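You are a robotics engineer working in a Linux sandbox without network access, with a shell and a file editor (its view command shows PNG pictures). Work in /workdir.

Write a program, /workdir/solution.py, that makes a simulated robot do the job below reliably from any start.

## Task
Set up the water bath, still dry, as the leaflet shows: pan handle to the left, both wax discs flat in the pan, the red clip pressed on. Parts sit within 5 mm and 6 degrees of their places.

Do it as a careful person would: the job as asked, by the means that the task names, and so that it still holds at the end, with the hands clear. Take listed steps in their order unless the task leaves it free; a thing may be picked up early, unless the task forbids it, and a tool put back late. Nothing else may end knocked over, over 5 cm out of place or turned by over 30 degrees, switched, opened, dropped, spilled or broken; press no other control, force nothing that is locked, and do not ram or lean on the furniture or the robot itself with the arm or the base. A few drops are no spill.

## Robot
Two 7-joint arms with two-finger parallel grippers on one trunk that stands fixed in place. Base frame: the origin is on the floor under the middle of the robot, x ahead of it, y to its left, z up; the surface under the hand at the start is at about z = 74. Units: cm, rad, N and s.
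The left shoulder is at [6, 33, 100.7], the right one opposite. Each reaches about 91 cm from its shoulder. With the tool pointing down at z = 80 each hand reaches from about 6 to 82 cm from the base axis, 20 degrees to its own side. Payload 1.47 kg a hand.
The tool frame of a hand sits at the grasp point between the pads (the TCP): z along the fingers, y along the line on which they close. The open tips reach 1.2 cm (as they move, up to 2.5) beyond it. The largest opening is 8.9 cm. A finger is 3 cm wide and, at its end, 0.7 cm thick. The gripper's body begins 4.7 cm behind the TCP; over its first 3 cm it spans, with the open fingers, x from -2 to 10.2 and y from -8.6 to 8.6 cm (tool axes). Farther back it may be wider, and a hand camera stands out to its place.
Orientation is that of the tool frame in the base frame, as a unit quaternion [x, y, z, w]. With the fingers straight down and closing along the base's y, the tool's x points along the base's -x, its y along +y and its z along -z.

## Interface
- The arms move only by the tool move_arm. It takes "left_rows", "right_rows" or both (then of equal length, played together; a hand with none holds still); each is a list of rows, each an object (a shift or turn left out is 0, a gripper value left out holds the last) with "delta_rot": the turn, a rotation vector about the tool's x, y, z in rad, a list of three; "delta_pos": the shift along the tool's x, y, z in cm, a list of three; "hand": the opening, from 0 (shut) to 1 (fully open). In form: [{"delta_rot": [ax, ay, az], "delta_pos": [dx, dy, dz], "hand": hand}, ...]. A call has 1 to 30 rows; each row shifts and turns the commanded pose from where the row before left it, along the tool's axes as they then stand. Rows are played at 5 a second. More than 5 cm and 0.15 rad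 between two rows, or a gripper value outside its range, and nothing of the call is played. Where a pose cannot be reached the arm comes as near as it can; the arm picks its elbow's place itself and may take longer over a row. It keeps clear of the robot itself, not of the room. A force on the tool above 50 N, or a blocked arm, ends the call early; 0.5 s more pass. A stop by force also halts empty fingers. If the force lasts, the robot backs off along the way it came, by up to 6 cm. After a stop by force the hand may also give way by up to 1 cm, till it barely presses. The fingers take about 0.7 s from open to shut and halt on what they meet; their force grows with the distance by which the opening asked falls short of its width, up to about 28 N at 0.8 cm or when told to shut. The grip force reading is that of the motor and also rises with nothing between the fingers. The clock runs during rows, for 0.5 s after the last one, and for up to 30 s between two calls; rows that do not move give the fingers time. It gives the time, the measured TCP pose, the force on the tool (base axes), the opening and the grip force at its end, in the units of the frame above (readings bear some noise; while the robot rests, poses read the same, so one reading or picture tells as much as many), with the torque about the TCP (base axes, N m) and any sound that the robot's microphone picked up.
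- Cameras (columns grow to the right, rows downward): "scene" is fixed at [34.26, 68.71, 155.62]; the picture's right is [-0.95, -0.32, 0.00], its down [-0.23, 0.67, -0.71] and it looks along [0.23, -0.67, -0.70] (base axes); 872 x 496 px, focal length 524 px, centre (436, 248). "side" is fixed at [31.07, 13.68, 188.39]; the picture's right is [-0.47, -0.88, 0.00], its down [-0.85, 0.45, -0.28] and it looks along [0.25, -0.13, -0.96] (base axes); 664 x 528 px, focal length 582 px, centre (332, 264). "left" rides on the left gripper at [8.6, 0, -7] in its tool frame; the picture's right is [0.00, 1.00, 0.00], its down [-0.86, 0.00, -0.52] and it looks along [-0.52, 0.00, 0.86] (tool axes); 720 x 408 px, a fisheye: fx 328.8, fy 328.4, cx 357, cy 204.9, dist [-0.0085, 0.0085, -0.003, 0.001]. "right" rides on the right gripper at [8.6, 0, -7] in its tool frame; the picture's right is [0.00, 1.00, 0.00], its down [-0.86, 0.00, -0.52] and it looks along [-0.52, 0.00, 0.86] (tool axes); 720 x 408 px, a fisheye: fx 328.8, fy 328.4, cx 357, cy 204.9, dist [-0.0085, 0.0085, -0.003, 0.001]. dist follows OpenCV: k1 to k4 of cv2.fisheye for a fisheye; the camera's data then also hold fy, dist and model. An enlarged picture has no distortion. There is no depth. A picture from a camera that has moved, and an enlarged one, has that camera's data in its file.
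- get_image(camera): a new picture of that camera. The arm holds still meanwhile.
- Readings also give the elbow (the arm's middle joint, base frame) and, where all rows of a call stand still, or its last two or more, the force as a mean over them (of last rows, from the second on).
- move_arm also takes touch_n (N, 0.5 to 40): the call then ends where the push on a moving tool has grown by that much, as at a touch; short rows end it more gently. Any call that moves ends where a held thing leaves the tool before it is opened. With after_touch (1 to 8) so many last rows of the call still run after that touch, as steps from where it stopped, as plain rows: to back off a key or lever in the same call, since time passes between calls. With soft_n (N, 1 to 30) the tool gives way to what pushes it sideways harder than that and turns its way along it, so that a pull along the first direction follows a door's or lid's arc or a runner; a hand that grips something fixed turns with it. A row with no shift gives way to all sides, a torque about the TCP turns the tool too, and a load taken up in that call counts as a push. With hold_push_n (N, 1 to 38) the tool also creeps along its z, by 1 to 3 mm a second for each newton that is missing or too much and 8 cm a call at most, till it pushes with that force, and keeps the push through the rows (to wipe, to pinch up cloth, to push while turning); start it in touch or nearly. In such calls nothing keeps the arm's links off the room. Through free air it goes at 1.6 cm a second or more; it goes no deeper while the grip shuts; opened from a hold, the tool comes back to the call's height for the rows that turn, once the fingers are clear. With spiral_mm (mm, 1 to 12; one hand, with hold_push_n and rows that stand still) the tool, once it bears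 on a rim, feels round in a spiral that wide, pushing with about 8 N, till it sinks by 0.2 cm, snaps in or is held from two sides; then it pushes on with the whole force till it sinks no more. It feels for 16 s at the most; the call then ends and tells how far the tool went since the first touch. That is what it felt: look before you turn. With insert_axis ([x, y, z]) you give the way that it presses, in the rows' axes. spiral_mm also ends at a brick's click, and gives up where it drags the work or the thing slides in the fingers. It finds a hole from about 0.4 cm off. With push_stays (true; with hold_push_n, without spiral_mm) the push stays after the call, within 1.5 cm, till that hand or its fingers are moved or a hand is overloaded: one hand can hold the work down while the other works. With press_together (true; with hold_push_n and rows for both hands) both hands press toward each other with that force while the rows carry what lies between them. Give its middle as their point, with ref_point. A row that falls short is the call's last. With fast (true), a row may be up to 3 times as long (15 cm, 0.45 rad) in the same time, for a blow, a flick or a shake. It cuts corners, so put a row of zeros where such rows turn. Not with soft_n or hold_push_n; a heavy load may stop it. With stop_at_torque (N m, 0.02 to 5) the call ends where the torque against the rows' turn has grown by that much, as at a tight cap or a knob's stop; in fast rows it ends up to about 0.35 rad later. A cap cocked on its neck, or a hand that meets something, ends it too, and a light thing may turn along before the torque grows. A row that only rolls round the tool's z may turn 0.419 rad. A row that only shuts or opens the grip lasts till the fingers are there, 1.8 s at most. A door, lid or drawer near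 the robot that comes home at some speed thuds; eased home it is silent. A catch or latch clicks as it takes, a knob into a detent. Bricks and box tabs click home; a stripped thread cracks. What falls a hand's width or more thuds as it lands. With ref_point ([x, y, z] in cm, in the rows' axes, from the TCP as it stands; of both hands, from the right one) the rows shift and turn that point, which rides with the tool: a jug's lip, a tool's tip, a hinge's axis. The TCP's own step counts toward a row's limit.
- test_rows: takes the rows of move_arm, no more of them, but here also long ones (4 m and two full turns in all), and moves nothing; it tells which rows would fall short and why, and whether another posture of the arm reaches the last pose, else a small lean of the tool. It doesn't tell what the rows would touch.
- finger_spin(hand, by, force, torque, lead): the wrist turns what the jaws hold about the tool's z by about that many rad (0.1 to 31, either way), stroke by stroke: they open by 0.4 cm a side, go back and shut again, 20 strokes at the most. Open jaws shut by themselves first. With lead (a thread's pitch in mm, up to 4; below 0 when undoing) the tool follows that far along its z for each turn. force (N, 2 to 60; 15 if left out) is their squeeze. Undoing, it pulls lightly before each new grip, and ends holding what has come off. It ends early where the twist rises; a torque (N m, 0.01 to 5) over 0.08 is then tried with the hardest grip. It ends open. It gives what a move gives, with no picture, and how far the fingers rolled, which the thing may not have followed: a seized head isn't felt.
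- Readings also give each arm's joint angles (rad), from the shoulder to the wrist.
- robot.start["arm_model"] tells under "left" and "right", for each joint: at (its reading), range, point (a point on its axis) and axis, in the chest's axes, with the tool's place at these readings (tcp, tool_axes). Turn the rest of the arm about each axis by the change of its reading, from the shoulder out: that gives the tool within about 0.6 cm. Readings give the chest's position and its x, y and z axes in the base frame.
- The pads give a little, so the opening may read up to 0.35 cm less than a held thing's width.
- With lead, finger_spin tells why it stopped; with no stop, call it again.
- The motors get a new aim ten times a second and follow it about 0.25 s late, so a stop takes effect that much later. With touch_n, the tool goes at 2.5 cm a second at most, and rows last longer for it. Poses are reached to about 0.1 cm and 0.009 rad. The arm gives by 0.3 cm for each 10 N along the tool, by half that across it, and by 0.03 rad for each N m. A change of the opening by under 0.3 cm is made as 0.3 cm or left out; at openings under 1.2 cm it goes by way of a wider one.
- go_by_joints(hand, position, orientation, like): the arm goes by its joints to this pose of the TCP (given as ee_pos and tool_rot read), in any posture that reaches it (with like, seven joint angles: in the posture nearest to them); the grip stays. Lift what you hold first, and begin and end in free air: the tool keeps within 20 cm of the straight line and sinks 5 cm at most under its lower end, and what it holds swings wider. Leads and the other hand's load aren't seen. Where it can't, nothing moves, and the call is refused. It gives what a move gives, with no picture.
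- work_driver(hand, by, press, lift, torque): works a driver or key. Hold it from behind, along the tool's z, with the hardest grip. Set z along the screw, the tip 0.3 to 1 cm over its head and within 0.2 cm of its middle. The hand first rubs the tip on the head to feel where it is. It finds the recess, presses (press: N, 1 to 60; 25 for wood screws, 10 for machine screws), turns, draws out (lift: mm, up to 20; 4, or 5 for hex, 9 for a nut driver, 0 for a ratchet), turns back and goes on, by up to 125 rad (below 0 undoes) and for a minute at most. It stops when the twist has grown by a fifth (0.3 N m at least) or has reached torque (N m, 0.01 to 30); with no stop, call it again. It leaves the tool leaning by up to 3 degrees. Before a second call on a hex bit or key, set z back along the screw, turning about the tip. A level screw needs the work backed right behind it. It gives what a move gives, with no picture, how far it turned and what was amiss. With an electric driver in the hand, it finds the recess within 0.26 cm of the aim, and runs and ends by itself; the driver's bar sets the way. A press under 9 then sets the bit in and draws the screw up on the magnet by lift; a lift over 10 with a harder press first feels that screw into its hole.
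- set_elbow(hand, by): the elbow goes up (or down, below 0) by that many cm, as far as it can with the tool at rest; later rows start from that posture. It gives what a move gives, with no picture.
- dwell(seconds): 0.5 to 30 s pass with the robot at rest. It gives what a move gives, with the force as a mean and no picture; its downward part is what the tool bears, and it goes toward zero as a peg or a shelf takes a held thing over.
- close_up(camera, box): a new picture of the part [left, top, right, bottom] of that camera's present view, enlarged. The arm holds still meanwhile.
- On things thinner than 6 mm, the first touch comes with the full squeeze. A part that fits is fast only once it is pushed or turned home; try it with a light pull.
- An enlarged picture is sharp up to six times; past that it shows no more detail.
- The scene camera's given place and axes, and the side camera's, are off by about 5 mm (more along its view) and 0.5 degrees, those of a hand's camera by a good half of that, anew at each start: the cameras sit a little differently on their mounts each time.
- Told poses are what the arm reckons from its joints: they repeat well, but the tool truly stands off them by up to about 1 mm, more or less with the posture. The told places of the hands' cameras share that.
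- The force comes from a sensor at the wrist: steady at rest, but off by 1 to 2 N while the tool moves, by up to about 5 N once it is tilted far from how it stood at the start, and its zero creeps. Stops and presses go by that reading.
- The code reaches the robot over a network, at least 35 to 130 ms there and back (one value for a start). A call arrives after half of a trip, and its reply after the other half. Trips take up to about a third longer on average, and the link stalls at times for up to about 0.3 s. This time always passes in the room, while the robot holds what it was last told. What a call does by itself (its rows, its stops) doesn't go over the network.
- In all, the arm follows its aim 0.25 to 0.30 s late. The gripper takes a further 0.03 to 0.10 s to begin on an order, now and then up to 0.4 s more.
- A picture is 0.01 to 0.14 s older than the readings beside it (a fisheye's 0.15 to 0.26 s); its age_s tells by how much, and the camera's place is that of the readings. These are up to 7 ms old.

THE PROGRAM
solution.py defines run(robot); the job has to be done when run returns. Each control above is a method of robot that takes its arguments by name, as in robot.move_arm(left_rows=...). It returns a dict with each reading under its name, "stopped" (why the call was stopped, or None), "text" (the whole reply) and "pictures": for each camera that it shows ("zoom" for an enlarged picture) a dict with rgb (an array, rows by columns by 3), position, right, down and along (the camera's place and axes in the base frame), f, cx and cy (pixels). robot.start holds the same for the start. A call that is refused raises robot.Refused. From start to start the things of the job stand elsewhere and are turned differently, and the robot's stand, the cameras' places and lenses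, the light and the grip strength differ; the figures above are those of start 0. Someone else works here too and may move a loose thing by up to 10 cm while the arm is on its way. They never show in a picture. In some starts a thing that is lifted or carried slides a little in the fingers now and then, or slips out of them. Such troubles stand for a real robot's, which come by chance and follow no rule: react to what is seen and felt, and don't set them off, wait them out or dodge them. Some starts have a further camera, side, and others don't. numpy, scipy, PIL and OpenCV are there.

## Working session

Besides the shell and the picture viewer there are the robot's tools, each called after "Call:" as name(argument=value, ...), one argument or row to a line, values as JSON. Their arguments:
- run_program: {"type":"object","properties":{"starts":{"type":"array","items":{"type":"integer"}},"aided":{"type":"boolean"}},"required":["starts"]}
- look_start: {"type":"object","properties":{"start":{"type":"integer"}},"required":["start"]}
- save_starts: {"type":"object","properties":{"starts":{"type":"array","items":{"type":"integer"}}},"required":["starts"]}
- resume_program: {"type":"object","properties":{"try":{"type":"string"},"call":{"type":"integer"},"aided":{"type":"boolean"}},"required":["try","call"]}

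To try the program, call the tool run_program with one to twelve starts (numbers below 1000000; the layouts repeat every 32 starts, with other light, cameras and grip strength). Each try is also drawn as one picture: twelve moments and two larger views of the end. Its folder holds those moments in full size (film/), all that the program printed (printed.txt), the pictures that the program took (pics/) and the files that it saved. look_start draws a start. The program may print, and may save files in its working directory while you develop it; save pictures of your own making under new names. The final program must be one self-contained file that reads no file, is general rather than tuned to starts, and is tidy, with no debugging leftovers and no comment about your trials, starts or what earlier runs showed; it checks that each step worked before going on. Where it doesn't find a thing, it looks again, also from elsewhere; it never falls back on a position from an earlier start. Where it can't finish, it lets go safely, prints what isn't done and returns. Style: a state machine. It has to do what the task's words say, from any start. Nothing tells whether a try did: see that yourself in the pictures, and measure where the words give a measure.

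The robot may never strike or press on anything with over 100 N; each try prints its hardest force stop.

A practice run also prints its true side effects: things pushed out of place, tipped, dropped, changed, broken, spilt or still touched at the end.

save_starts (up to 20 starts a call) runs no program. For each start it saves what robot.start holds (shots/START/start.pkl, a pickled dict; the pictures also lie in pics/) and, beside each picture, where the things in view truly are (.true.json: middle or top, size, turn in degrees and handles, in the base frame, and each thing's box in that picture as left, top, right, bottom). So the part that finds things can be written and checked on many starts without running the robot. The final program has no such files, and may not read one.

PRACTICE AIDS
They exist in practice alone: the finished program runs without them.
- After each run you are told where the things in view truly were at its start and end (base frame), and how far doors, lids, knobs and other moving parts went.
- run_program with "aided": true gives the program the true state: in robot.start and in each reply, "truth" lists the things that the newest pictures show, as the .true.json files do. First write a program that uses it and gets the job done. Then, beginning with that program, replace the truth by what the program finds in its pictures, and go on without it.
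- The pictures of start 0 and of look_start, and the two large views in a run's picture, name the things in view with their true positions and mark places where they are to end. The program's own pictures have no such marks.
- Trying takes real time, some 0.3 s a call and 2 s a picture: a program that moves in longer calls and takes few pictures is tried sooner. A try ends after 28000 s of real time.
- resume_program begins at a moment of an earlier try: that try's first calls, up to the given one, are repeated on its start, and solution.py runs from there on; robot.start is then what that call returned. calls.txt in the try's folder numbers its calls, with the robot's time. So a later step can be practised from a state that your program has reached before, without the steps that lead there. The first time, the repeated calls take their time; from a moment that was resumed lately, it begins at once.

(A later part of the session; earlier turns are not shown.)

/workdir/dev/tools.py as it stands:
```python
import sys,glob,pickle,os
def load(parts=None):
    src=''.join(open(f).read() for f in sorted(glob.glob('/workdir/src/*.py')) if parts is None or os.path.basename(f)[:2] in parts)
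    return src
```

```bash
cd /workdir && cat src/60_parts.py
```

```text
# ---------------------------------------------------------------------------------------------
# The parts, their grasps and their places
# ---------------------------------------------------------------------------------------------

@dataclass(eq=False)
class Grasp:
    """The TCP's pose in a part's frame, the width between the pads, how poor a hold it is, and
    whether it serves to seat the part or only to move it about."""
    tool: np.ndarray
    width: float
    cost: float = 0.0
    seats: bool = True


def pinches(point, across, down, width, bite, leans, spins=(0,), cost=0.0, slide=1.0, seats=True):
    """Grasps that close along `across` on a point, with the pads' lowest corner `bite` past it.
    They lean about the closing line, slide towards that corner, and spin about the part's z."""
    grasps = []
    for spin, lean, y in itertools.product(spins, leans, (across, -across)):
        z = turn(lean * DEG * across) @ down
        x = np.cross(y, z)
        dip = x @ down
        aside = np.clip(3 * dip, -slide, slide)
        depth = (bite - (PAD_CORNER - abs(aside)) * abs(dip)) / (z @ down)
        tool = pose(point - aside * x + (depth - finger_reach(width)) * z, np.column_stack([x, y, z]))
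        grasps.append(Grasp(pose(R=turn(spin * EZ)) @ tool, width, cost + abs(lean) / 50, seats))
    return grasps


def touches(point, leans):
    """Poses of the shut fingertips, with their face or their lowest corner just over a point."""
    grasps = []
    for yaw, lean in itertools.product(yaws(12), leans):
        R = tool_down(yaw, lean * DEG)
        tip = (-np.sign(lean) * (PAD_CORNER - 0.1), 0, finger_reach(0))
        grasps.append(Grasp(pose(point + 0.5 * EZ - R @ tip, R), 0, abs(lean) / 10))
    return grasps


def either_way(*leans):
    return [0] + [sign * lean for lean in leans for sign in both(1)]


def either_side(point, across, down, width, bite, leans, cost=1.0, slide=0.0):
    """Grasps that only move a thing about, and their mirror images in y where those differ."""
    return [grasp for mirror in ((1, 1, 1), (1, -1, 1))[:1 + bool(down[1])]
            for grasp in pinches(np.multiply(point, mirror), across, unit(down) * mirror, width, bite, leans,
                                 cost=cost, slide=slide, seats=False)]


POT_GRASPS = pinches((6.94, 0, 4.8), EX, -EZ, 0.44, 1.5, either_way(15, 30), yaws(24), slide=0)
TRIVET_GRASPS = (pinches((0.6, 0, 1.0), EY, -EZ, 7.58, 0.75, either_way(8, 16, 30), yaws(3), slide=0)
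                 + pinches((2.92, 0, 1.0), EX, -EZ, 1.73, 0.75, either_way(10), cost=0.5, slide=0,
                           spins=[(gap + off) * DEG for gap in (60, 180, 300) for off in either_way(10, 20)])
                 + pinches((5.6, 0, 1.0), EY, -EZ, 0.54, 0.75, either_way(15, 30, 45), yaws(3), 1.5, slide=0))
COLLAR_GRASPS = pinches((5.85, 0, 0.9), EX, -EZ, 3.49, 0.65, either_way(8, 16), yaws(24), slide=0)
PAN_GRASPS = (pinches((4.13, 0, 7.2), unit(EX - 0.078 * EZ), unit(-EZ - 0.078 * EX), 0.6, 1.4,
                      either_way(15, 30, 45), yaws(24)[2:-1], slide=0)
              + pinches((-7.8, 0, 7.8), EY, -EZ, 1.74, 1.3, either_way(15, 30, 45), cost=1.5, slide=0)
              + either_side((-7.8, 0, 7.82), EZ, EY, 1.37, 1.2, either_way(15, 30))
              + either_side((TAB_X, 1.0, 10.1), EX, (0, 1, -0.45), 0.3, 0, either_way(10)))
DISC_GRASPS = (pinches((0, 0, 1.1), EX, -EZ, 5.18, 0.7, either_way(4, 8), yaws(8, np.pi), slide=0)
               + pinches((0, 0, 1.1), EX, -EZ, 5.18, 0.8, either_way(16, 30, 45)[1:], yaws(8, np.pi), seats=False)
               + pinches((0, 0, 0.8), EZ, -EX, 1.6, 0.5, [0], yaws(12), 1.0, seats=False))
CLIP_GRASPS = (pinches((SLOT_X, 0, 1.5), EY, -EZ, 2.36, 0.9, either_way(10, 20, 30, 45, 60))
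               + pinches((0, 0, 1.6), EX, -EZ, 3.28, 0.9, either_way(10, 20, 30, 45, 60), cost=1.5)
               + pinches((SLOT_X, 0, 1.5), EY, -EZ, 2.36, 0.2, either_way(30), cost=2.0, slide=0, seats=False)
               + [grasp for point, across, down, width in (
                   ((0.45, 0, 1.2), EY, (1, 0, -1), 2.36), ((0.45, 0, 1.0), EY, (1, 0, 1), 2.36),
                   ((0, 0, 1.2), EX, (0, 1, -1), 3.28))
                  for grasp in either_side(point, across, down, width, 0, [0])]
               + [grasp for point, across, down, width in (
                   ((0, 0, 1.6), EX, EY, 3.28), ((SLOT_X, 0, 1.1), EZ, EY, 2.2),
                   ((0, 0, 1.2), EX, EZ, 3.28), ((SLOT_X, 0, 1.1), EY, EZ, 2.36),
                   ((0.6, 0, 1.1), EY, EX, 2.36), ((0.6, 0, 1.1), EZ, EX, 2.2))
                  for grasp in either_side(point, across, down, width, 0.65, either_way(15, 30, 45, 60), slide=0.7)
                  + either_side(point, across, down, width, -0.1, [0], 2.0)]
               + [grasp for point, across, down, width in (
                   ((-1.45, 0, 1.6), EY, -EZ, 1.6), ((-1.45, 0, 1.6), EY, EZ, 1.6), ((-0.9, 0, 1.6), EY, EX, 1.6),
                   ((-1.45, 0, 1.6), EZ, EY, 1.2), ((-0.9, 0, 1.6), EZ, EX, 1.2),
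                   ((SLOT_X, 0, 0.6), EX, EZ, 1.38), ((SLOT_X, 0, -0.7), EX, EY, 1.38))
                  for grasp in either_side(point, across, down, width, 0.1, [0], 2.5)])
DIAL_GRASPS = pinches((0, 0, 0.6), EY, -EX, 3.78, 1.3, (0, -15, -25, -35, -45, -55), yaws(24), slide=0.6)
THERMOMETER_GRASPS = ([grasp for grasp in DIAL_GRASPS if grasp.tool[2, 0] < 1e-6]
                      + [grasp for z, bite, cost in ((-3.0, 1.1, 1.5), (-3.0, 0.6, 2.0), (-5.5, 0.6, 2.5))
                         for grasp in pinches((0, 0, z), EY, -EX, 0.34, bite, either_way(20, 45),
                                              yaws(24), cost, 0, seats=False)]
                      + pinches((0, 0, 0.5), EZ, -EX, 1.4, -0.65, [0], yaws(24), 3.0, seats=False))
CLIP_TOUCHES = touches((SLOT_X, 0, CLIP_TOP), either_way(12, 24))
DISC_TOUCHES = touches((0, 0, 1.6), either_way(12, 24))
LOOSE_TOUCHES = touches(np.zeros(3), either_way(15, 30, 45, 60))

ANY_SPIN = yaws(24)
ASKEW = 3.0, 1.5, 20 * DEG
CLOSE_BLUR = (0.4, 0.25, 0.15, 0.08, 0.05, 0.03)


@dataclass(eq=False)
class Part:
    """A thing of the job.  Its seat lies at `offset` from its `base`, and `spins` are the turns
    about its axis that leave it as it is.  A part that `follows` is fitted to its base.

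    On its way down it is clear of the rest `hover` above its seat, has `play` to the sides, which
    the camera may misjudge by `doubt`, and can no longer miss from `guided` above its seat.  It is
    let go at one of the heights `falls`, and is in its seat within a `leeway` of distance, height
    and tilt.  If it has tumbled, it may be righted by way of `halfway`.
    At first it may be on one of its `stands`; `misses` are poses at which it was sought in vain."""
    name: str
    looks: Looks
    grasps: list = ()
    spins: tuple = (0.0,)
    base: "Part" = None
    offset: tuple = (0, 0, 0)
    follows: bool = False
    hover: float = 0.0
    play: tuple = (0.15, 0.15)
    doubt: tuple = (0.15, 0.15)
    guided: float = 0.45
    falls: tuple = (0.0,)
    leeway: tuple = (1.8, 0.4, 4 * DEG)
    halfway: tuple = ()
    stands: list = ()
    misses: list = field(default_factory=list)
    pose: np.ndarray = None
    placed: bool = False
    picks: int = 0
    adjustments: int = 0

    @property
    def shape(self):
        return self.looks.shape

    def outline(self, scale):
        return apply(self.pose, self.shape.centre + scale * (self.shape.outline - self.shape.centre))

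    @property
    def top(self):
        """The point over its middle that is as high as the part."""
        return np.append(apply(self.pose, self.shape.centre)[:2], self.outline(1)[:, 2].max())

    @property
    def foot(self):
        return self.top - np.ptp(self.outline(1)[:, 2]) * EZ

    def alike(self, T):
        return [T @ pose(R=turn(spin * EZ)) for spin in self.spins]

    def nearest_alike(self, T, other):
        return min(self.alike(T), key=lambda same: separation(same, other)[1])

    def errors(self, place):
        """By what distance and angle the part misses a place."""
        distance, angle = separation(self.pose, self.nearest_alike(place, self.pose))
        if self.spins is ANY_SPIN:
            angle = angle_between(self.pose[:3, 2], place[:3, 2])
        elif len(self.spins) == 1:
            distance = max(distance, np.linalg.norm(apply(self.pose, self.shape.centre) - apply(place, self.shape.centre)))
        return distance, angle

    def rests_on(self, other):
        return self.placed and self.base is not None and (self.base is other or self.base.rests_on(other))

    def fit(self, starts, views, others, hold=None):
        """The best fit to some views, searching narrowly and widely from each of some poses.
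        The first is the likeliest, and a spin that does not show stays as it is there."""
        def worth(fit):
            distance, angle = separation(fit.pose, starts[0])
            return fit.score * fit.count ** 0.25 * (1 - 0.03 * distance - 0.3 * angle)

        fits = [fit_shape(self.shape, start, views, others, CLOSE_BLUR[widest:], hold)
                for start in starts for widest in (3, 2, 0)]
        if self.spins is ANY_SPIN:
            R = starts[0][:3, :3]
            for fit in fits:
                fit.pose = pose(fit.pose[:3, 3], turn_onto(R[:, 2], fit.pose[:3, 2]) @ R)
        return max(fits, key=worth)

    def settled(self, fit, views, others):
        """A fit, set level if the views bear that out as well."""
        if tilt(fit.pose) < 12 * DEG:
            level = self.fit([levelled(fit.pose, self.shape.centre)], views, others, LEVEL)
            if level.score > fit.score - 0.04 or self.base is None:
                return level
        return fit


class Scene:
    """What is known to stand where.  The parts are in the leaflet's order."""

    def __init__(self):
        self.warmer = Part("warmer", WARMER_LOOKS, placed=True)
        self.pot = Part("pot", POT_LOOKS, POT_GRASPS, yaws(2), self.warmer, (0, 0, PLATE_TOP), hover=2.0)
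        self.trivet = Part("trivet", TRIVET_LOOKS, TRIVET_GRASPS, yaws(3), self.pot, (0, 0, 0.47),
                           hover=7.3, falls=(0, 0.3, 0.6, 1.2))
        self.collar = Part("collar", COLLAR_LOOKS, COLLAR_GRASPS, yaws(2), self.pot, (0, 0, 5.33), hover=2.5)
        self.pan = Part("pan", PAN_LOOKS, PAN_GRASPS, (0,), self.collar, (0, 0, -3.3), hover=6.2,
                        play=(0.25, 0.25), doubt=(0.25, 0.25))
        self.discs = [Part(f"{name} wax disc", DISC_LOOKS, DISC_GRASPS, ANY_SPIN, self.pan, (0, 0, z),
                           hover=3.0, falls=np.array([7.7, 8.2]) - z, leeway=(1.8, 0.8, 20 * DEG))
                      for name, z in (("lower", 0.35), ("upper", 1.95))]
        self.clip = Part("clip", CLIP_LOOKS, CLIP_GRASPS, (0,), self.pan, (TAB_X - SLOT_X, 0, 8.65),
                         follows=True, hover=3.2, play=(0.025, 0.15), doubt=(0.1, 0.15), guided=1.1,
                         leeway=(0.5, 0.4, 9 * DEG), halfway=CLIP_ON_END, stands=ON_PEG)
        self.thermometer = Part("thermometer", THERMOMETER_LOOKS, THERMOMETER_GRASPS, ANY_SPIN, self.clip,
                                (EYE_X, 0, CLIP_TOP + 1.0), follows=True, hover=8.0, play=(0.12, 0.12),
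                                doubt=(0.12, 0.12), guided=4.0, leeway=(0.9, 0.4, 9 * DEG), stands=IN_BLOCK)
        self.parts = [self.pot, self.trivet, self.collar, self.pan, *self.discs, self.clip, self.thermometer]
        self.covers = {self.pot: self.collar, self.trivet: self.collar, self.discs[0]: self.discs[1],
                       self.clip: self.thermometer}
        self.leaflet = None

    @property
    def board_level(self):
        return 0.0 if self.warmer.pose is None else self.warmer.pose[2, 3]

    @property
    def table_level(self):
        return self.board_level - BOARD_THICKNESS

    def ground(self):
        return [(shape, self.warmer.pose) for shape in (BOARD, TABLE) if self.warmer.pose is not None]

    def fixtures(self):
        if self.warmer.pose is None:
            return []
        return [(shape, self.warmer.pose) for shape in (BLOCK, PEG)] + [self.leaflet] * bool(self.leaflet)

    def things(self, without=None):
        """All that stands on the ground, as (shape, pose) pairs."""
        return self.fixtures() + [(part.shape, part.pose) for part in [self.warmer] + self.parts
                                  if part is not without and part.pose is not None]

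    def let_fall(self, part):
        """Take a part that has left the fingers to lie on whatever was under it."""
        under = self.things(part) + self.ground()
        while part.pose[2, 3] > self.table_level and clearance(part.shape, part.pose, under, 1) > 0.5:
            part.pose = shifted(part.pose, -0.5 * EZ)

    def follow_collar(self):
        """The collar's skirt sits in the pot, so the bath has gone wherever the collar has."""
        slack = (self.collar.pose - self.pot.pose)[:3, 3] - self.collar.offset
        if abs(slack[2]) < 0.25:
            shift = unit(slack * [1, 1, 0]) * max(np.linalg.norm(slack[:2]) - COLLAR_PLAY, 0)
            for part in self.parts:
                if part.placed and part is not self.collar:
                    part.pose = shifted(part.pose, shift)

    def neighbours(self, part):
        """The loose parts that lie close to one."""
        return [other for other in self.parts if not (other is part or other.placed or other.pose is None)
                and clearance(part.shape, part.pose, [(other.shape, other.pose)], 2.5) < 2.5]

    def before(self, part):
        return self.parts[:self.parts.index(part)]

    def after(self, part):
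        return self.parts[self.parts.index(part) + 1:]

    def things_at_turn(self, part):
        """What will stand around when all parts before this one are in their places.  A pan that
        is yet to come is given room for its handle."""
        pan_to_come = self.pan in self.before(part) and not self.pan.placed
        return (self.fixtures() + [(HANDLE_ROOM, self.seat(self.pan))] * pan_to_come
                + [(p.shape, p.pose if p.placed else self.seat(p)) for p in [self.warmer] + self.before(part)]
                + [(p.shape, p.pose) for p in self.after(part) if p.pose is not None])

    def in_turn(self, part):
        return all(earlier.placed for earlier in self.before(part))

    def in_sight(self):
        """The parts of the bath that no other covers."""
        return [part for part in self.parts if part.placed and not (part in self.covers and self.covers[part].placed)]

    def seat(self, part, share=0.5):
        """Where a part belongs.  Unless it follows its base, it is lined up a `share` of the way
        from that to the warmer."""
        base = part.base.pose if part.base.placed else self.seat(part.base)
        if not part.follows:
            axis = shifted(self.warmer.pose, (base[2, 3] - self.board_level) * EZ)
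            base = blend(levelled(part.base.nearest_alike(base, axis), np.zeros(3)), axis, share)
        return base @ pose(part.offset)

    def way_to_seat(self, part, share=0.5):
        return (self.seat(part, share) - part.pose)[:3, 3] * [1, 1, 0]

    def seated(self, part):
        """Whether a part lies in its seat, if perhaps a little shifted or turned.  One that carries
        others may also be askew, as it has to be put right where it is."""
        seat = self.seat(part)
        distance, angle = part.errors(seat)
        carries = not part.follows and any(other.rests_on(part) for other in self.parts)
        most_distance, most_height, most_tilt = ASKEW if carries else part.leeway
        return (distance < most_distance and angle < 25 * DEG
                and abs(part.pose[2, 3] - seat[2, 3]) < most_height and tilt(part.pose) < most_tilt)

    def within(self, part, most_distance, most_angle):
        """Whether a part is well lined up with both its base and the warmer."""
        return np.all(np.less([part.errors(self.seat(part, share)) for share in (0, 1)], (most_distance, most_angle)))
```

```bash
cd /workdir && cat src/70_planner.py
```

```text
# ---------------------------------------------------------------------------------------------
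# Planning
# ---------------------------------------------------------------------------------------------

LEAST_ROOM, TRAVEL_ROOM, STANDOFF_ROOM = 0.15, 1.5, 2.0
TRAVEL_HEIGHT, LIFT, RUN_UP = 4.0, 4.5, 0.65
HEADROOM = Shape([Tube(0, 0.2, 1, 16)])


@dataclass
class Hold:
    """A hand on a part that lies at `place`.  Opened to `gap`, the hand comes and goes along
    the shift `standoff`."""
    arm: Arm
    grasp: Grasp
    place: np.ndarray
    gap: float
    standoff: np.ndarray
    cost: float

    @property
    def tool(self):
        return self.place @ self.grasp.tool


def reach_costs(arm, tools, rise):
    """The strain of taking each tool pose and of rising from it; infinite out of reach."""
    costs = np.full(len(tools), np.inf)
    slant = angle_between(tools[:, :3, 2], -EZ)
    index = np.flatnonzero(slant < 80 * DEG)
    if len(index):
        low, low_reached = arm.chain.solve(tools[index])
        high, high_reached = arm.chain.solve(tools[index] + pose(rise * EZ) - np.eye(4), low)
        strain = np.maximum(arm.chain.strain(low), arm.chain.strain(high)) + 0.8 * slant[index] ** 3
        costs[index] = np.where(low_reached & high_reached, strain, np.inf)
    return costs


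class Site:
    """The ways for an arm to hold a part at one of some poses, of which lower ones are better.
    With a `hover`, the part is put there from that high above; with none, it is taken away."""

    def __init__(self, arm, shape, grasps, places, things, ground, hover=None):
        self.arm, self.shape, self.grasps, self.places = arm, shape, grasps, np.array(places)
        self.things, self.ground, self.hover = things, ground, hover
        self.openings = (0.7, 1.6) if hover else (1.6, 0.8)
        self._costs, self._holds = {}, {}

    def bar(self, indices):
        self._costs.update((index, np.array([np.inf])) for index in indices)

    def least_costs(self, indices):
        """Lower bounds for the costs of some grasps."""
        fresh = [index for index in indices if index not in self._costs]
        if fresh:
            tools = self.places @ np.array([self.grasps[index].tool for index in fresh])[:, None]
            costs = reach_costs(self.arm, tools.reshape(-1, 4, 4), self.hover or LIFT)
            heights = self.places[:, 2, 3] - self.places[:, 2, 3].min()
            self._costs.update(zip(fresh, costs.reshape(len(fresh), -1) + heights))
        return np.array([self._costs[index].min() for index in indices])

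    def hold(self, index):
        """The best hold with one of the grasps, or None."""
        if index not in self._holds:
            self.least_costs([index])
            best, costs = None, self._costs[index]
            for k in np.argsort(costs):
                if costs[k] >= (best.cost - 0.3 if best else np.inf):
                    break
                hold = self._try(self.grasps[index], self.places[k], costs[k])
                if hold and (best is None or hold.cost < best.cost):
                    best = hold
            self._holds[index], self._costs[index] = best, np.array([best.cost if best else np.inf])
        return self._holds[index]

    def _try(self, grasp, place, cost):
        tool, shut = place @ grasp.tool, hand_shape(grasp.width)
        if clearance(shut, tool, self.ground, 1) < 0.1 or any(
                clearance(shut, shifted(tool, up * EZ), self.things, 1) < LEAST_ROOM
                for up in np.arange(0, self.hover or 1, 1.5)):
            return None
        sunk = 0.0 if self.hover else clearance(self.shape, place, self.things, 0)
        ways = [-tool[:3, 2], unit(EZ - tool[2, 1] * tool[:3, 1])]
        if sunk < -0.3 and tilt(place) < 15 * DEG:
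            ways = [place[:3, 2]]
        elif angle_between(*ways) < 5 * DEG:
            ways.pop()
        best = None
        for extra, way in itertools.product(self.openings, ways):
            gap = min(grasp.width + extra, FULL_GAP)
            room, length = self._way_out(hand_shape(gap), tool, way, place, sunk)
            total = cost + 3 * max(0.4 * self.openings[0] - room, 0) + 0.2 * (extra > self.openings[0])
            if room >= LEAST_ROOM and (best is None or total < best.cost) \
                    and self.arm.chain.solve([shifted(tool, length * way)])[1][0]:
                best = Hold(self.arm, grasp, place, gap, length * way, total)
            if best and room >= 0.4 * extra:
                break
        return best

    def _way_out(self, hand, tool, way, place, sunk):
        """The least room of the open hand along a way, and how far it must go to be clear.  A part
        that is taken along may be as much `sunk` into its stand as it is at first."""
        things, least = self.things + [(self.shape, place)], np.inf
        for length in (0, 1, 2, 3, 4.5, 6, 7.5, 9, 10.5, 12, 14, 16, 18):
            room = clearance(hand, shifted(tool, length * way), things, STANDOFF_ROOM)
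            least, clear = min(least, room), room >= STANDOFF_ROOM
            if length and not self.hover and least >= LEAST_ROOM:
                carried = clearance(self.shape, shifted(place, length * way), self.things, TRAVEL_ROOM)
                if carried < sunk - 0.2:
                    break
                clear = clear and carried >= TRAVEL_ROOM and length * way[2] > TRAVEL_HEIGHT + 0.2
            if clear or least < LEAST_ROOM:
                return least, length
        return 0.0, 0.0


def best_move(sources, targets, limit=np.inf):
    """The cheapest pair of holds, with one arm and one grasp, from some sites to others."""
    options = []
    for source, target in zip(sources, targets):
        indices = np.arange(len(source.grasps))
        bounds = source.least_costs(indices) + [grasp.cost for grasp in source.grasps]
        indices = indices[np.isfinite(bounds)]
        options += [(bound, index, source, target)
                    for index, bound in zip(indices, bounds[indices] + target.least_costs(indices))]
    best = None
    for bound, index, source, target in sorted(options, key=lambda option: option[0]):
        if bound >= limit:
            break
        pick = source.hold(index)
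        put = pick and target.hold(index)
        if put and pick.grasp.cost + pick.cost + put.cost < limit:
            best = Move(pick, put)
            limit = best.cost - 0.2
    return best


@dataclass
class Move:
    pick: Hold
    put: Hold

    @property
    def cost(self):
        return self.pick.grasp.cost + self.pick.cost + self.put.cost


class Planner:
    """Chooses how a part gets to its seat: at once, or by way of a free spot on the board."""

    def __init__(self, scene, arms, part, grasps=None):
        self.scene, self.arms, self.part, self.grasps = scene, arms, part, grasps or part.grasps
        self.now, self.then = scene.things(part), scene.things_at_turn(part)
        self.sources = self.sites([part.pose], self.now)
        self.seats = self.seat_sites(part.alike(scene.seat(part)))

    def seat_sites(self, seats):
        sites = self.sites([shifted(T, fall * EZ) for T in seats for fall in self.part.falls],
                           self.then, self.part.hover)
        for site in sites:
            site.bar([index for index, grasp in enumerate(self.grasps) if not grasp.seats])
        return sites

    def sites(self, places, things, hover=None):
        return [Site(arm, self.part.shape, self.grasps, places, things, self.scene.ground(), hover)
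                for arm in self.arms]

    def direct(self, limit=np.inf):
        """The move to the seat, once it is the part's turn."""
        return best_move(self.sites([self.part.pose], self.then), self.seats, limit)

    def hold_in_place(self):
        """A hold on the part that leaves it where it is, or None."""
        sites = self.sites([self.part.pose], self.now, 1.0)
        move = best_move(sites, sites)
        return move and move.pick

    def free_spots(self, stance):
        """Groups of poses on the board in which the part would lie clear of all else, best first."""
        shape, warmer = self.part.shape, self.scene.warmer.pose
        spots = []
        for x, y in itertools.product(range(-32, 33, 4), range(-13, 12, 4)):
            places, rooms = [], []
            for yaw in yaws(8):
                R = turn(yaw * EZ) @ stance
                T = pose((x, y, 0) - R @ shape.centre * [1, 1, 0] - (shape.outline @ R[2]).min() * EZ, R)
                if np.all(BOARD.solids[0].distance(apply(T, shape.outline) * [1, 1, 0] - EZ) < 0):
                    places.append(warmer @ T)
                    rooms.append(clearance(shape, places[-1], self.now + self.then, 7))
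            places = [T for T, room in zip(places, rooms) if room > 1.5]
            if places:
                way = separation(places[0], self.part.pose)[0]
                spots.append((0.05 * way + 0.06 * abs(x) - np.sum(rooms) / 8, places))
        return [places for _, places in sorted(spots, key=lambda spot: spot[0])]

    def by_spot(self, limit, stance=None, targets=None):
        """A move to a spot from which the seat, or other targets, can be reached, for less than
        `limit` in all."""
        stance = self.part.looks.stances[0] if stance is None else stance
        best = None
        for tried, places in enumerate(self.free_spots(stance)[:20]):
            for place in places:
                first = best_move(self.sources, self.sites(self.part.alike(place), self.now, LIFT), limit)
                second = first and best_move(self.sites([place], self.then), targets or self.seats, limit - first.cost)
                if second:
                    best, limit = first, first.cost + second.cost
            if best and tried >= 1:
                break
        return best

    def detour(self):
        """A move to a spot from which the part can go on, with the part as nearly righted as can be."""
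        stances = [self.part.looks.stances[0]]
        if angle_between(self.part.pose[2, :3], stances[0][2]) > 20 * DEG:
            stances += [*self.part.halfway, self.part.pose[:3, :3]]
        better = []
        for stance in stances:
            move = self.by_spot(np.inf, stance, better and self.sites(better, self.now, LIFT))
            if move:
                return move
            better += [T for places in self.free_spots(stance)[:4] for T in places]
        return None

    def slides(self, way):
        """The shifts along a level way over which the part can slide without meeting a thing or falling."""
        part, under = self.part, self.now + self.scene.ground()
        least = min(clearance(part.shape, shifted(part.pose, 0.5 * EZ), self.now, 1), 0.3) - 0.1

        def free(shift):
            below = [part.foot + shift - 0.5 * EZ]
            return (clearance(part.shape, shifted(part.pose, shift + 0.5 * EZ), self.now, 1) >= least
                    and any(shape.gap_to(apply(inverse(T), below), 1) <= 0.3 for shape, T in under))

        return list(itertools.takewhile(free, np.outer(np.arange(0.7, 13, 0.7), way)))

    def tips_behind(self, way):
        """Grasps that put the shut fingertips a run-up behind the part, for a push along `way`."""
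        part, tips = self.part, []
        for point, tip in itertools.product((part.foot, part.top - 1.2 * EZ), LOOSE_TOUCHES):
            behind = part.shape.radius + 5
            while behind > 0:
                room = clearance(hand_shape(0), shifted(tip.tool, point - behind * way), [(part.shape, part.pose)], 3)
                if room < 0:
                    tool = shifted(tip.tool, point - (behind + RUN_UP) * way)
                    tips.append(Grasp(inverse(part.pose) @ tool, 0, tip.cost + point[2] - part.foot[2]))
                    break
                behind -= room + 0.05
        return tips

    def tips_on_top(self, _way):
        """Grasps that put the shut fingertips just over the part."""
        part = self.part
        return [Grasp(inverse(part.pose) @ shifted(tip.tool, part.top), 0, tip.cost) for tip in LOOSE_TOUCHES]

    def shove(self, tips):
        """A push that gives the part more room, or None."""
        part = self.part

        def worth(shift):
            return clearance(HEADROOM, pose(part.top + shift), self.now, 9) - 0.15 * np.linalg.norm(shift)

        bests = [max(shifts, key=worth) for shifts in map(self.slides, ring_points(12)) if shifts]
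        for shift in sorted(bests, key=worth, reverse=True):
            if worth(shift) < worth(np.zeros(3)) + 0.2:
                break
            if move := self.push(tips, shift, self.now):
                return move
        return None

    def push(self, tips, shift, things):
        """The fingertips at the part, before and after they slide it by a shift among some things; or None."""
        planner, place = Planner(self.scene, self.arms, self.part, tips(unit(shift))), self.part.pose
        move = best_move(planner.sites([place], self.now, 1.0), planner.sites([shifted(place, shift)], things, 1.0))
        if move and all(clearance(hand_shape(0), shifted(move.pick.tool, share * shift), things, 1) > LEAST_ROOM
                        for share in np.linspace(0, 1, 8)):
            return move
        return None


class NoWay(Trouble):
    """A hand cannot be taken to where it is wanted."""


def route(arm, target, bodies, scene, things):
    """Tool poses that lead to a target.  The straight way is raised and drawn towards the shoulder,
    as far as reach and the things in the way ask; if that won't do, the tool is also leant.
    `bodies` are the (shape, pose) pairs that ride with the tool."""
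    first, last = arm.chain.solve([arm.aim, target])[0]
    first[6] = arm.joints[6] + wrap(first[6] - arm.joints[6])
    count = int(max(separation(arm.aim, target)[0] / 3, np.abs(last - first).max() / 0.13)) + 2
    line = arm.chain.forward(np.linspace(first, last, count))[0]
    line[:, :3, 3] = np.linspace(arm.aim[:3, 3], target[:3, 3], count)
    line[0], line[-1] = arm.aim, target
    inward = unit((arm.chain.points[0] - line[count // 2, :3, 3]) * [1, 1, 0])
    grid = np.tile(line[:, None, None], (1, 16, 5, 1, 1))
    grid[..., :3, 3] += 1.5 * np.arange(16)[:, None, None] * EZ + 2.5 * np.arange(5)[:, None] * inward
    seeds = np.tile(np.linspace(first, last, count)[:, None, None], (1, 16, 5, 1))
    reached = np.zeros(grid.shape[:3], bool)
    reached[[0, -1], 0, 0] = True
    for _ in range(6):
        reached[~reached] = arm.chain.solve(grid[~reached], seeds[~reached])[1]
        path = shortest_path(grid, reached, bodies, things, scene.board_level + TRAVEL_HEIGHT)
        if path or reached.all():
            break
        grid[~reached, :3, :3] = turn(5 * DEG * np.cross(EZ, inward)) @ grid[~reached, :3, :3]
    if not path:
        raise NoWay(f"the {arm.side} hand finds no free way")
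    return path


def shortest_path(grid, reached, bodies, things, floor):
    """The poses from the first to the last of a grid's lowest line, or None.  Where there is
    little room, or under the `floor`, the path only goes straight up or down."""
    start, goal = (0, 0, 0), (len(grid) - 1, 0, 0)

    @lru_cache(maxsize=None)
    def room(node):
        return min(clearance(shape, grid[node] @ T, things, TRAVEL_ROOM) for shape, T in bodies)

    def roomy(node):
        lowest = min(apply(grid[node] @ T, shape.outline)[:, 2].min() for shape, T in bodies)
        return lowest > floor and room(node) >= TRAVEL_ROOM

    def length(a, b):
        return np.linalg.norm(np.subtract(a, b) * [3, 1.5, 3.5])

    queue, done = [(0.0, 0.0, [start])], set()
    while queue:
        _, cost, path = heapq.heappop(queue)
        node = path[-1]
        sideways = len(path) > 1 and node[::2] != path[-2][::2]
        if node in done or (sideways and not roomy(node)) \
                or room(node) < min(LEAST_ROOM, room(start) - 0.1, room(goal) - 0.1):
            continue
        if node == goal:
            return [grid[step] for step in path[1:]]
        done.add(node)
        steps = itertools.product((0, 1), (-1, 0, 1), (-1, 0, 1)) if roomy(node) else ((0, -1, 0), (0, 1, 0))
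        for step in steps:
            ahead = tuple(int(k) for k in np.add(node, step))
            if min(ahead) >= 0 and np.all(np.less(ahead, reached.shape)) and reached[ahead] and ahead not in done:
                further = cost + length(node, ahead)
                heapq.heappush(queue, (further + 1.2 * length(ahead, goal), further, path + [ahead]))
    return None


def vantages(arm, shape, T, things, ground, attitudes, room):
    """Two tool poses, with some `room` about the hand, from which its camera sees much of a
    thing from different sides; or none.  `attitudes` are the outward yaws and the leans to try."""
    centre, tools, costs = apply(T, shape.centre), [], []
    for further, yaw, lean in itertools.product((0, 6, 14), *attitudes):
        R = tool_down(yaw * arm.outward * DEG, lean * DEG)
        eye = centre - (15 + 1.3 * shape.radius + further) * R @ CAMERA_MOUNT[:3, 2]
        tools.append(camera_over(eye, R))
        costs.append(0.06 * further)
    tools = np.array(tools)
    costs += reach_costs(arm, tools, 1.5)
    eyes, joints = (tools @ CAMERA_MOUNT)[:, :3, 3], arm.chain.solve(tools)[0]
    for k in np.flatnonzero(np.isfinite(costs)):
        if clearance(hand_shape(FULL_GAP), tools[k], things + ground + [(shape, T)], room) < room:
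            costs[k] = np.inf
        else:
            edges = apply(T, shape.edges[facing_edges(shape, apply(inverse(T), eyes[k])), :3])
            costs[k] += 5 * np.mean(~in_sight(edges, eyes[k], things + [(fingers_shape(FULL_GAP), tools[k])]))
    apart = angle_between(eyes[:, None] - centre, eyes[None] - centre)
    pairs = ((costs + 0.15 * np.linalg.norm(joints - arm.joints, axis=1))[:, None] + costs[None]
             + 0.15 * np.linalg.norm(joints[:, None] - joints[None], axis=2)
             + 6 * np.maximum(40 * DEG - apart, 0))
    return [tools[k] for k in np.unravel_index(pairs.argmin(), pairs.shape) if np.isfinite(pairs.min())]
```

```bash
cd /workdir && cat dev/b.py && tail -30 runs/055_start128/dev.txt && head -5 runs/055_start128/calls.txt && tail -40 solution.py
```

```text
# usage: b.py "{opts}" [extra files]   |  b.py final
import sys; sys.path.insert(0,'/workdir/dev')
from tools import load
s=load()
if sys.argv[1:]!=['final']:
    s+=open('/workdir/dev/h.py').read().replace('__OPT__',sys.argv[1] if len(sys.argv)>1 else '{}')
    for f in sys.argv[2:]: s+='\n'+open(f).read()
open('/workdir/solution.py','w').write(s); compile(s,'solution.py','exec')
#471 t890 w68 cpu13 CENTRE collar
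#477 t906 w83 cpu15 REVIEW collar
  #484 inspect collar 0.87 [0.89 0.84] 322 d [-0.14  0.33  0.03 -0.    0.    1.35] at [62.95 -6.74 86.52] tilt 0.0 hd 89.0
  #491 inspect pan 0.73 [0.75 0.71] 951 d [ 0.06  0.08 -0.01 -0.   -0.    1.19] at [62.72 -6.51 83.15] tilt 0.0 hd -91.6
  #498 inspect upper wax disc 0.84 [0.87 0.81] 251 d [ 0.1   0.07  0.02  0.   -0.   -0.  ] at [62.68 -7.25 85.22] tilt 0.0 hd -179.9
#498 t940 w109 cpu18 CHOOSE collar
#498 t940 w109 cpu18 ADJUST pan
  #502 glance pan 0.73 [0.73] 471 d [-0.11 -0.13  0.    0.    0.    0.  ] at [62.61 -6.64 83.15] tilt 0.0 hd -91.6
#507 t963 w126 cpu19 PLACE pan
  #510 measure_grip pan 0.78 [0.78] 400 d [-0.13 -0.09 -0.    0.1   0.31  2.26] at [62.94 -7.01 84.12] tilt 0.4 hd -88.4
   #511 move_arm stop: stopped in row 13 (right hand): touch [] [-0.8 -0.3 -1.1]
#514 t975 w140 cpu20 REVIEW pan
  #521 inspect collar 0.88 [0.91 0.86] 313 d [-0.2  -0.11 -0.09 -0.    0.    0.44] at [62.75 -6.85 86.42] tilt 0.0 hd 89.4
  #528 inspect pan 0.79 [0.75 0.82] 952 d [-0.03 -0.05 -0.06 -0.12 -0.   -0.68] at [62.99 -6.92 83.16] tilt 0.0 hd -91.2
  #534 inspect upper wax disc 0.86 [0.86 0.86] 251 d [-0.02 -0.05 -0.13 -0.12 -0.    0.  ] at [62.97 -7.66 85.15] tilt 0.0 hd -178.9
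#534 t1009 w166 cpu24 CHOOSE pan
#534 t1009 w166 cpu24 NUDGE upper wax disc
   #537 move_arm stop: stopped in row 7 (right hand): touch [] [-0.9 -0.9  1.1]
#541 t1026 w183 cpu24 CHECK upper wax disc
  #548 inspect upper wax disc 0.85 [0.88 0.82] 249 d [-0.06  0.1  -0.01 -0.   -0.   -0.  ] at [62.82 -6.77 85.15] tilt 0.0 hd -178.9
  err [-0.19 -0.19  0.04] [0.27 0.  ]
#548 t1037 w193 cpu26 CHOOSE upper wax disc
#548 t1037 w193 cpu26 NUDGE upper wax disc
   #551 move_arm stop: stopped in row 7 (right hand): touch [] [-0.7 -0.3  1.4]
#555 t1054 w210 cpu26 CHECK upper wax disc
  #562 inspect upper wax disc 0.87 [0.88 0.86] 248 d [ 0.    0.12 -0.01 -0.   -0.   -0.  ] at [62.98 -6.8  85.14] tilt 0.0 hd -178.9
  err [-0.15 -0.02  0.03] [0.16 0.  ]
#562 t1066 w220 cpu28 CHOOSE upper wax disc
#562 t1066 w221 cpu29 CHECK clip
end #562 t1066 w221
1 3.4 s go_by_joints
2 6.7 s go_by_joints
3 8.4 s move_arm
4 9.7 s move_arm
5 10.8 s dwell
def restore(job,d):
    w,sc=job.worker,job.scene; allp=[sc.warmer]+sc.parts; A={a.side:a for a in w.arms}
    P=lambda i:None if i is None else allp[i]
    H=lambda h:h and Hold(A[h[0]],Grasp(h[1],h[2]),*h[3:])
    for p,(T,pl) in zip(allp,d['parts']): p.pose,p.placed=T,pl
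    sc.leaflet=d['leaf'] and (LEAFLET if d['leaf'][0] else LEAFLET_ROOM,d['leaf'][1]); job.part=P(d['part']); w.held=P(d['held']); w.grip=d['grip'] and Grasp(*d['grip'])
    w.arm=A.get(d['arm']); job.move=d['move'] and Move(*map(H,d['move'])); job.put=H(d['put']); job.to_seat=d['to_seat']; job.snapped=d.get('snapped',False); job.measured=d['parts'][0][0] is not None; job.foreseen={P(i) for i in d['foreseen']}
    for a,x in zip(w.arms,d['arms']): a.aim,a.camera_error,a.calibrated=x
def hdesc(h): return f"{h.arm.side[0]} w{h.grasp.width} g{h.gap:.1f} c{h.cost:.1f} sl{angle_between(h.tool[:3,2],-EZ)/DEG:.0f} at{h.tool[:3,3]} cam{np.arctan2(h.tool[1,0],h.tool[0,0])/DEG:.0f}"
def staged(state):
    f=getattr(Job,state.name.lower())
    def g(self):
        pickle.dump(dict(snap(self),state=state.name,start=START),open(f's{ROBOT.n:03d}_{state.name}.pkl','wb'))
        D(f'#{ROBOT.n} t{ROBOT.clock:.0f} w{_t.time()-T0:.0f} cpu{_t.process_time():.0f} {state.name} {self.part.name if self.part else ""}')
        if OPT.get('until')==(state.name,self.part and self.part.name): return State.END
        try: r=f(self)
        except Exception as e: D('  !!',repr(e),[(a.joints,a.aim[:3,3]) for a in self.worker.arms if a is self.worker.arm]); raise
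        if state is State.PLAN and self.move: D('  plan',self.to_seat,round(self.move.cost,1),hdesc(self.move.pick),'->',hdesc(self.move.put))
        if state is State.SURVEY: D('  leaf',self.scene.leaflet[0] is LEAFLET,'cal',[(a.calibrated,vec(a.camera_error)) for a in self.worker.arms],[p.name for p in self.scene.parts if p.pose is None])
        if state is State.CHECK and r is not State.PLAN: D('  err',(inverse(self.scene.seat(self.part))@self.part.pose)[:3,3],np.array(self.part.errors(self.scene.seat(self.part)))/[1,DEG])
        if state is State.FINISH: D('  * FINAL',*[f"{p.name[:3]}:{p.errors(self.scene.seat(p))[0]:.2f}/{p.errors(self.scene.seat(p))[1]/DEG:.1f}" if p.placed else p.name[:3]+':NO' for p in self.scene.parts])
        return r
    setattr(Job,state.name.lower(),g)
def run(robot):
    global ROBOT,JOB,START,T0
    T0=_t.time(); ROBOT=Rec(robot); state=State.START
    d=OPT.get('resume') and pickle.load(open(OPT['resume'],'rb'))
    START=d['start'] if d else dict({k:v for k,v in robot.start.items() if k not in('pictures','truth')},pictures={s:dict(robot.start['pictures'][s],rgb=np.zeros(robot.start['pictures'][s]['rgb'].shape[:2]+(0,))) for s in('left','right')})
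    ROBOT.start=START; JOB=Job(ROBOT)
    if d:
        ROBOT.n=int(os.path.basename(OPT['resume'])[1:].split('_')[0]); restore(JOB,d); state=State[OPT.get('state',d['state'])]
        r=robot.start if 'left_ee_pos' in robot.start else ROBOT.dwell(seconds=.5)
        for a in JOB.worker.arms: a.reading=r
    globals().update(OPT.get('set',{}))
    for s in State:
        if s is not State.END: staged(s)
    if 'setup' in globals(): setup(JOB)
    try: (experiment(JOB) if 'experiment' in globals() else JOB.run(state))
    except Exception: D(traceback.format_exc()); print(traceback.format_exc()[-600:])
    D(f'end #{ROBOT.n} t{ROBOT.clock:.0f} w{_t.time()-T0:.0f}')
```

```bash
cd /workdir && cat src/50_arm.py
```

```text
# ---------------------------------------------------------------------------------------------
# Arms
# ---------------------------------------------------------------------------------------------

MOUNT_SHIFTS = list(itertools.product((-0.5, 0, 0.5), (-0.5, 0, 0.5), (-0.9, 0, 0.9)))
FINGER_BLUR = (0.3, 0.2, 0.1, 0.05, 0.03, 0.02, 0.015)


class Trouble(Exception):
    """A step did not go as planned."""


def tool_down(yaw, lean=0.0):
    """Fingers down and the camera on the side `yaw`, then leant so that they point that way."""
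    return turn(yaw * EZ) @ turn(-lean * EY) @ np.diag([1.0, -1, -1])


def camera_over(eye, R):
    """The tool pose with the axes R whose camera is at a point."""
    return pose(eye - R @ CAMERA_MOUNT[:3, 3], R)


class Chain:
    """An arm's joints, to tell beforehand what it can reach.  All works on stacks of poses."""

    SPARE, LEAST_ELBOW_BEND, MOST_FOREARM_ROLL, LEAST_WRIST_BEND = 0.22, 0.78, 2.0, 0.25

    def __init__(self, model, chest, tool):
        self.rest, self.tool = np.array(model["at"]), tool
        self.points = apply(chest, model["point"])
        self.axes = unit(model["axis"]) @ chest[:3, :3].T
        self.low, self.high = np.transpose(np.add(model["range"], [self.SPARE, -self.SPARE]))
        self.low[3:6] = self.LEAST_ELBOW_BEND, -self.MOST_FOREARM_ROLL, self.LEAST_WRIST_BEND
        self.high[4] = self.MOST_FOREARM_ROLL

    def forward(self, joints):
        """Tool poses, and the joints' axes and points."""
        R, p = np.tile(np.eye(3), (len(joints), 1, 1)), np.zeros((len(joints), 3))
        axes, points = [], []
        for axis, point, angle in zip(self.axes, self.points, (joints - self.rest).T):
            axes.append(R @ axis)
            points.append(R @ point + p)
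            R = R @ turn(np.outer(angle, axis))
            p = points[-1] - R @ point
        moved = np.tile(np.eye(4), (len(joints), 1, 1))
        moved[:, :3, :3], moved[:, :3, 3] = R, p
        return moved @ self.tool, np.stack(axes, axis=1), np.stack(points, axis=1)

    def solve(self, targets, seed=None, slack=0.2):
        """Joint angles for tool poses, and which of the poses are in easy reach."""
        targets = np.asarray(targets)
        joints = self._guess(targets) if seed is None else np.array(seed, float)
        for _ in range(18):
            tools, axes, points = self.forward(joints)
            twist = rotvec(targets[:, :3, :3] @ tools[:, :3, :3].transpose(0, 2, 1))
            miss = np.hstack([targets[:, :3, 3] - tools[:, :3, 3], 25 * twist])
            rates = np.concatenate([np.cross(axes, tools[:, None, :3, 3] - points), 25 * axes], 2)
            ease = -joints * [0, 0, 0.3, 0, 0.05, 0, 0]
            rest = miss - np.einsum("nj,njk->nk", ease, rates)
            pull = np.linalg.solve(rates.transpose(0, 2, 1) @ rates + np.eye(6), rest[..., None])
            step = ease + (rates @ pull)[..., 0]
            joints += step / np.maximum(1, np.abs(step).max(axis=1, keepdims=True) / 0.5)
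            joints[:, :6] = np.clip(joints[:, :6], self.low[:6], self.high[:6])
        if seed is None:
            joints[:, 6] = wrap(joints[:, 6])
        return joints, (np.linalg.norm(miss, axis=1) < slack) & (np.abs(joints[:, 6]) < self.high[6] + slack / 10)

    def _guess(self, targets):
        wrist = targets[:, :3, 3] - 25 * targets[:, :3, 2] - self.points[0]
        joints = np.tile([0, 0.2, 0, 1.8, 0, 1.2, 0], (len(targets), 1)).astype(float)
        joints[:, 0] = np.arctan2(wrist[:, 1], wrist[:, 0]) * self.axes[0, 2]
        tools, axes, _ = self.forward(joints)
        twist = rotvec(targets[:, :3, :3] @ tools[:, :3, :3].transpose(0, 2, 1))
        joints[:, 6] = np.sum(twist * axes[:, 6], axis=1)
        return joints

    def strain(self, joints):
        """A cost for postures near the limits of reach, or with the upper arm leaning back."""
        excess = [0.05 - joints[:, 1], 1.15 - joints[:, 3], np.abs(joints[:, 4]) - 0.9,
                  0.6 - joints[:, 5], np.abs(joints[:, 6]) - 2.3]
        return np.array([2, 3, 0.5, 2, 2]) @ np.maximum(excess, 0)


class Arm:
    """One arm with its readings and its camera."""

    def __init__(self, robot, side):
        self.robot, self.side, self.reading = robot, side, robot.start
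        chest = pose(robot.start["chest position"], np.transpose(robot.start["chest axes"]))
        self.chain = Chain(robot.start["arm_model"][side], chest, self.tool)
        self.outward = np.sign(self.chain.points[0, 1])
        self.aim = self.seen_tool = self.tool
        self.lens = robot.start["pictures"][side]
        self.camera_error, self.calibrated = np.eye(4), False
        self.heard = ""
        self.parking = pose((56, 50 * self.outward, 111), tool_down(0))

    def read(self, name):
        return np.array(self.reading[f"{self.side}_{name}"], float)

    @property
    def tool(self):
        return pose(self.read("ee_pos"), Rotation.from_quat(self.read("tool_rot")).as_matrix())

    @property
    def gap(self):
        return float(self.read("finger_gap"))

    @property
    def joints(self):
        return self.read("joint angles")

    @property
    def push(self):
        """The force with which the tool bears down."""
        return self.read("contact_force")[2]

    def rows_to(self, targets, step, turn_step):
        """Rows that lead the commanded pose through the targets, with the pose after each.  The robot
        takes shifts in whole tenths of a millimetre, so each row makes up for the rounding of the last."""
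        rows, poses, last = [], [], self.aim
        for target in targets:
            distance, angle = separation(last, target)
            count, first = int(max(distance / step, angle / turn_step)) + 1, last
            for k in range(1, count + 1):
                change = inverse(last) @ blend(first, target, k / count)
                shift, twist = change[:3, 3].round(2), rotvec(change[:3, :3]).round(4)
                last = last @ pose(shift, turn(twist))
                rows.append({"delta_pos": shift.tolist(), "delta_rot": twist.tolist()})
                poses.append(last)
        return rows, poses

    def play(self, rows, **options):
        self.reading = self.robot.move_arm(**{self.side + "_rows": rows}, **options)
        self.heard += str(self.reading.get("heard") or "")
        return self.reading["stopped"]

    def move(self, targets, step=3.5, turn_step=0.13, gap=None, **options):
        """Go through the target poses; the fingers narrow to `gap` first, or widen to it last.
        Returns why the arm stopped early, or None."""
        rows, poses = self.rows_to(targets, step, turn_step)
        if gap is not None:
            rows[0 if gap < self.gap else -1]["hand"] = float(np.clip(gap / FULL_GAP, 0, 1))
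        for first in range(0, len(rows), 30):
            stopped = self.play(rows[first:first + 30], **options)
            self.aim = self.tool if stopped else poses[first:first + 30][-1]
            if stopped:
                return stopped
        return None

    def follow(self, path, **options):
        """Go through poses in free air, and make sure of having arrived."""
        stopped = self.move(path, **options)
        if stopped:
            raise Trouble(f"the {self.side} arm {stopped}")
        miss = separation(self.tool, path[-1])[0]
        if miss > 0.25:
            self.rest()
        if miss > 1.0:
            raise Trouble(f"the {self.side} arm fell short")

    def set_gap(self, gap):
        self.play([{"hand": float(np.clip(gap / FULL_GAP, 0, 1))}])

    def squeeze(self, width):
        """Shut the fingers firmly on a thing of some width.  Returns whether anything holds them apart."""
        asked = max(width - 1.0, 0.0)
        self.set_gap(asked)
        return self.gap - asked > min(0.3, width / 2)

    def rest(self, seconds=0.5):
        """Stand still, and go on from where the tool has truly come to."""
        self.reading = self.robot.dwell(seconds=seconds)
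        self.aim = self.tool

    @property
    def swivel(self):
        """How far the elbow has wandered from standing upright."""
        return abs(self.joints[2])

    def raise_elbow(self):
        self.reading = self.robot.set_elbow(hand=self.side, by=15)
        self.aim = self.tool

    def go_by_joints(self, target):
        joints = self.chain.solve([target])[0][0]
        self.reading = self.robot.go_by_joints(
            hand=self.side, position=target[:3, 3].tolist(),
            orientation=Rotation.from_matrix(target[:3, :3]).as_quat().tolist(),
            like=joints.tolist())
        self.aim = target

    def look(self, points=None):
        """A close-up of some points of the base frame, or of the middle of the camera's view."""
        self.rest()
        size = np.array(self.lens["rgb"].shape[1::-1])
        middle, half = size / 2, size[1] / 2
        if points is not None:
            local = apply(inverse(self.tool @ CAMERA_MOUNT), points)
            spread = self.lens["f"] * angle_between(local, EZ)[:, None] * unit(local[:, :2])
            pixels = np.clip(spread + [self.lens["cx"], self.lens["cy"]], 0, size)
            half = np.clip(np.ptp(pixels, axis=0).max() / 2 + 10, 40, half)
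            middle = np.clip((pixels.min(axis=0) + pixels.max(axis=0)) / 2, half, size - half)
        corners = np.concatenate([middle - half, middle + half])
        picture = self.robot.close_up(camera=self.side, box=[int(c) for c in corners])["pictures"]["zoom"]
        axes = np.transpose([picture[name] for name in ("right", "down", "along")])
        told = pose(picture["position"], Rotation.from_matrix(axes).as_matrix())
        self.seen_tool = told @ inverse(CAMERA_MOUNT)
        return View(picture, told @ self.camera_error, [(fingers_shape(self.gap), self.seen_tool)])

    def calibrate(self):
        """Find how the camera truly sits on its mount from where it sees the fingers."""
        errors = []
        for gap in (6.5, 3.0):
            self.set_gap(gap)
            view = self.look(apply(self.tool, box_corners(both(1.6), both(gap / 2 + 1.6), (-2.5, finger_reach(gap)))))
            fingers, tool = view.covers.pop()
            starts = [shifted(tool, view.camera[:3, :3] @ shift) for shift in MOUNT_SHIFTS]
            fit = max((fit_shape(fingers, start, [view], blur=FINGER_BLUR, hold=ON_MOUNT) for start in starts),
                      key=lambda fit: fit.score)
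            if fit.score > 0.5:
                errors.append(inverse(view.camera) @ tool @ inverse(fit.pose) @ view.camera)
        self.calibrated = len(errors) == 2 and separation(*errors)[0] < 0.12
        if errors:
            self.camera_error = self.camera_error @ blend(errors[0], errors[-1], 0.5)
```

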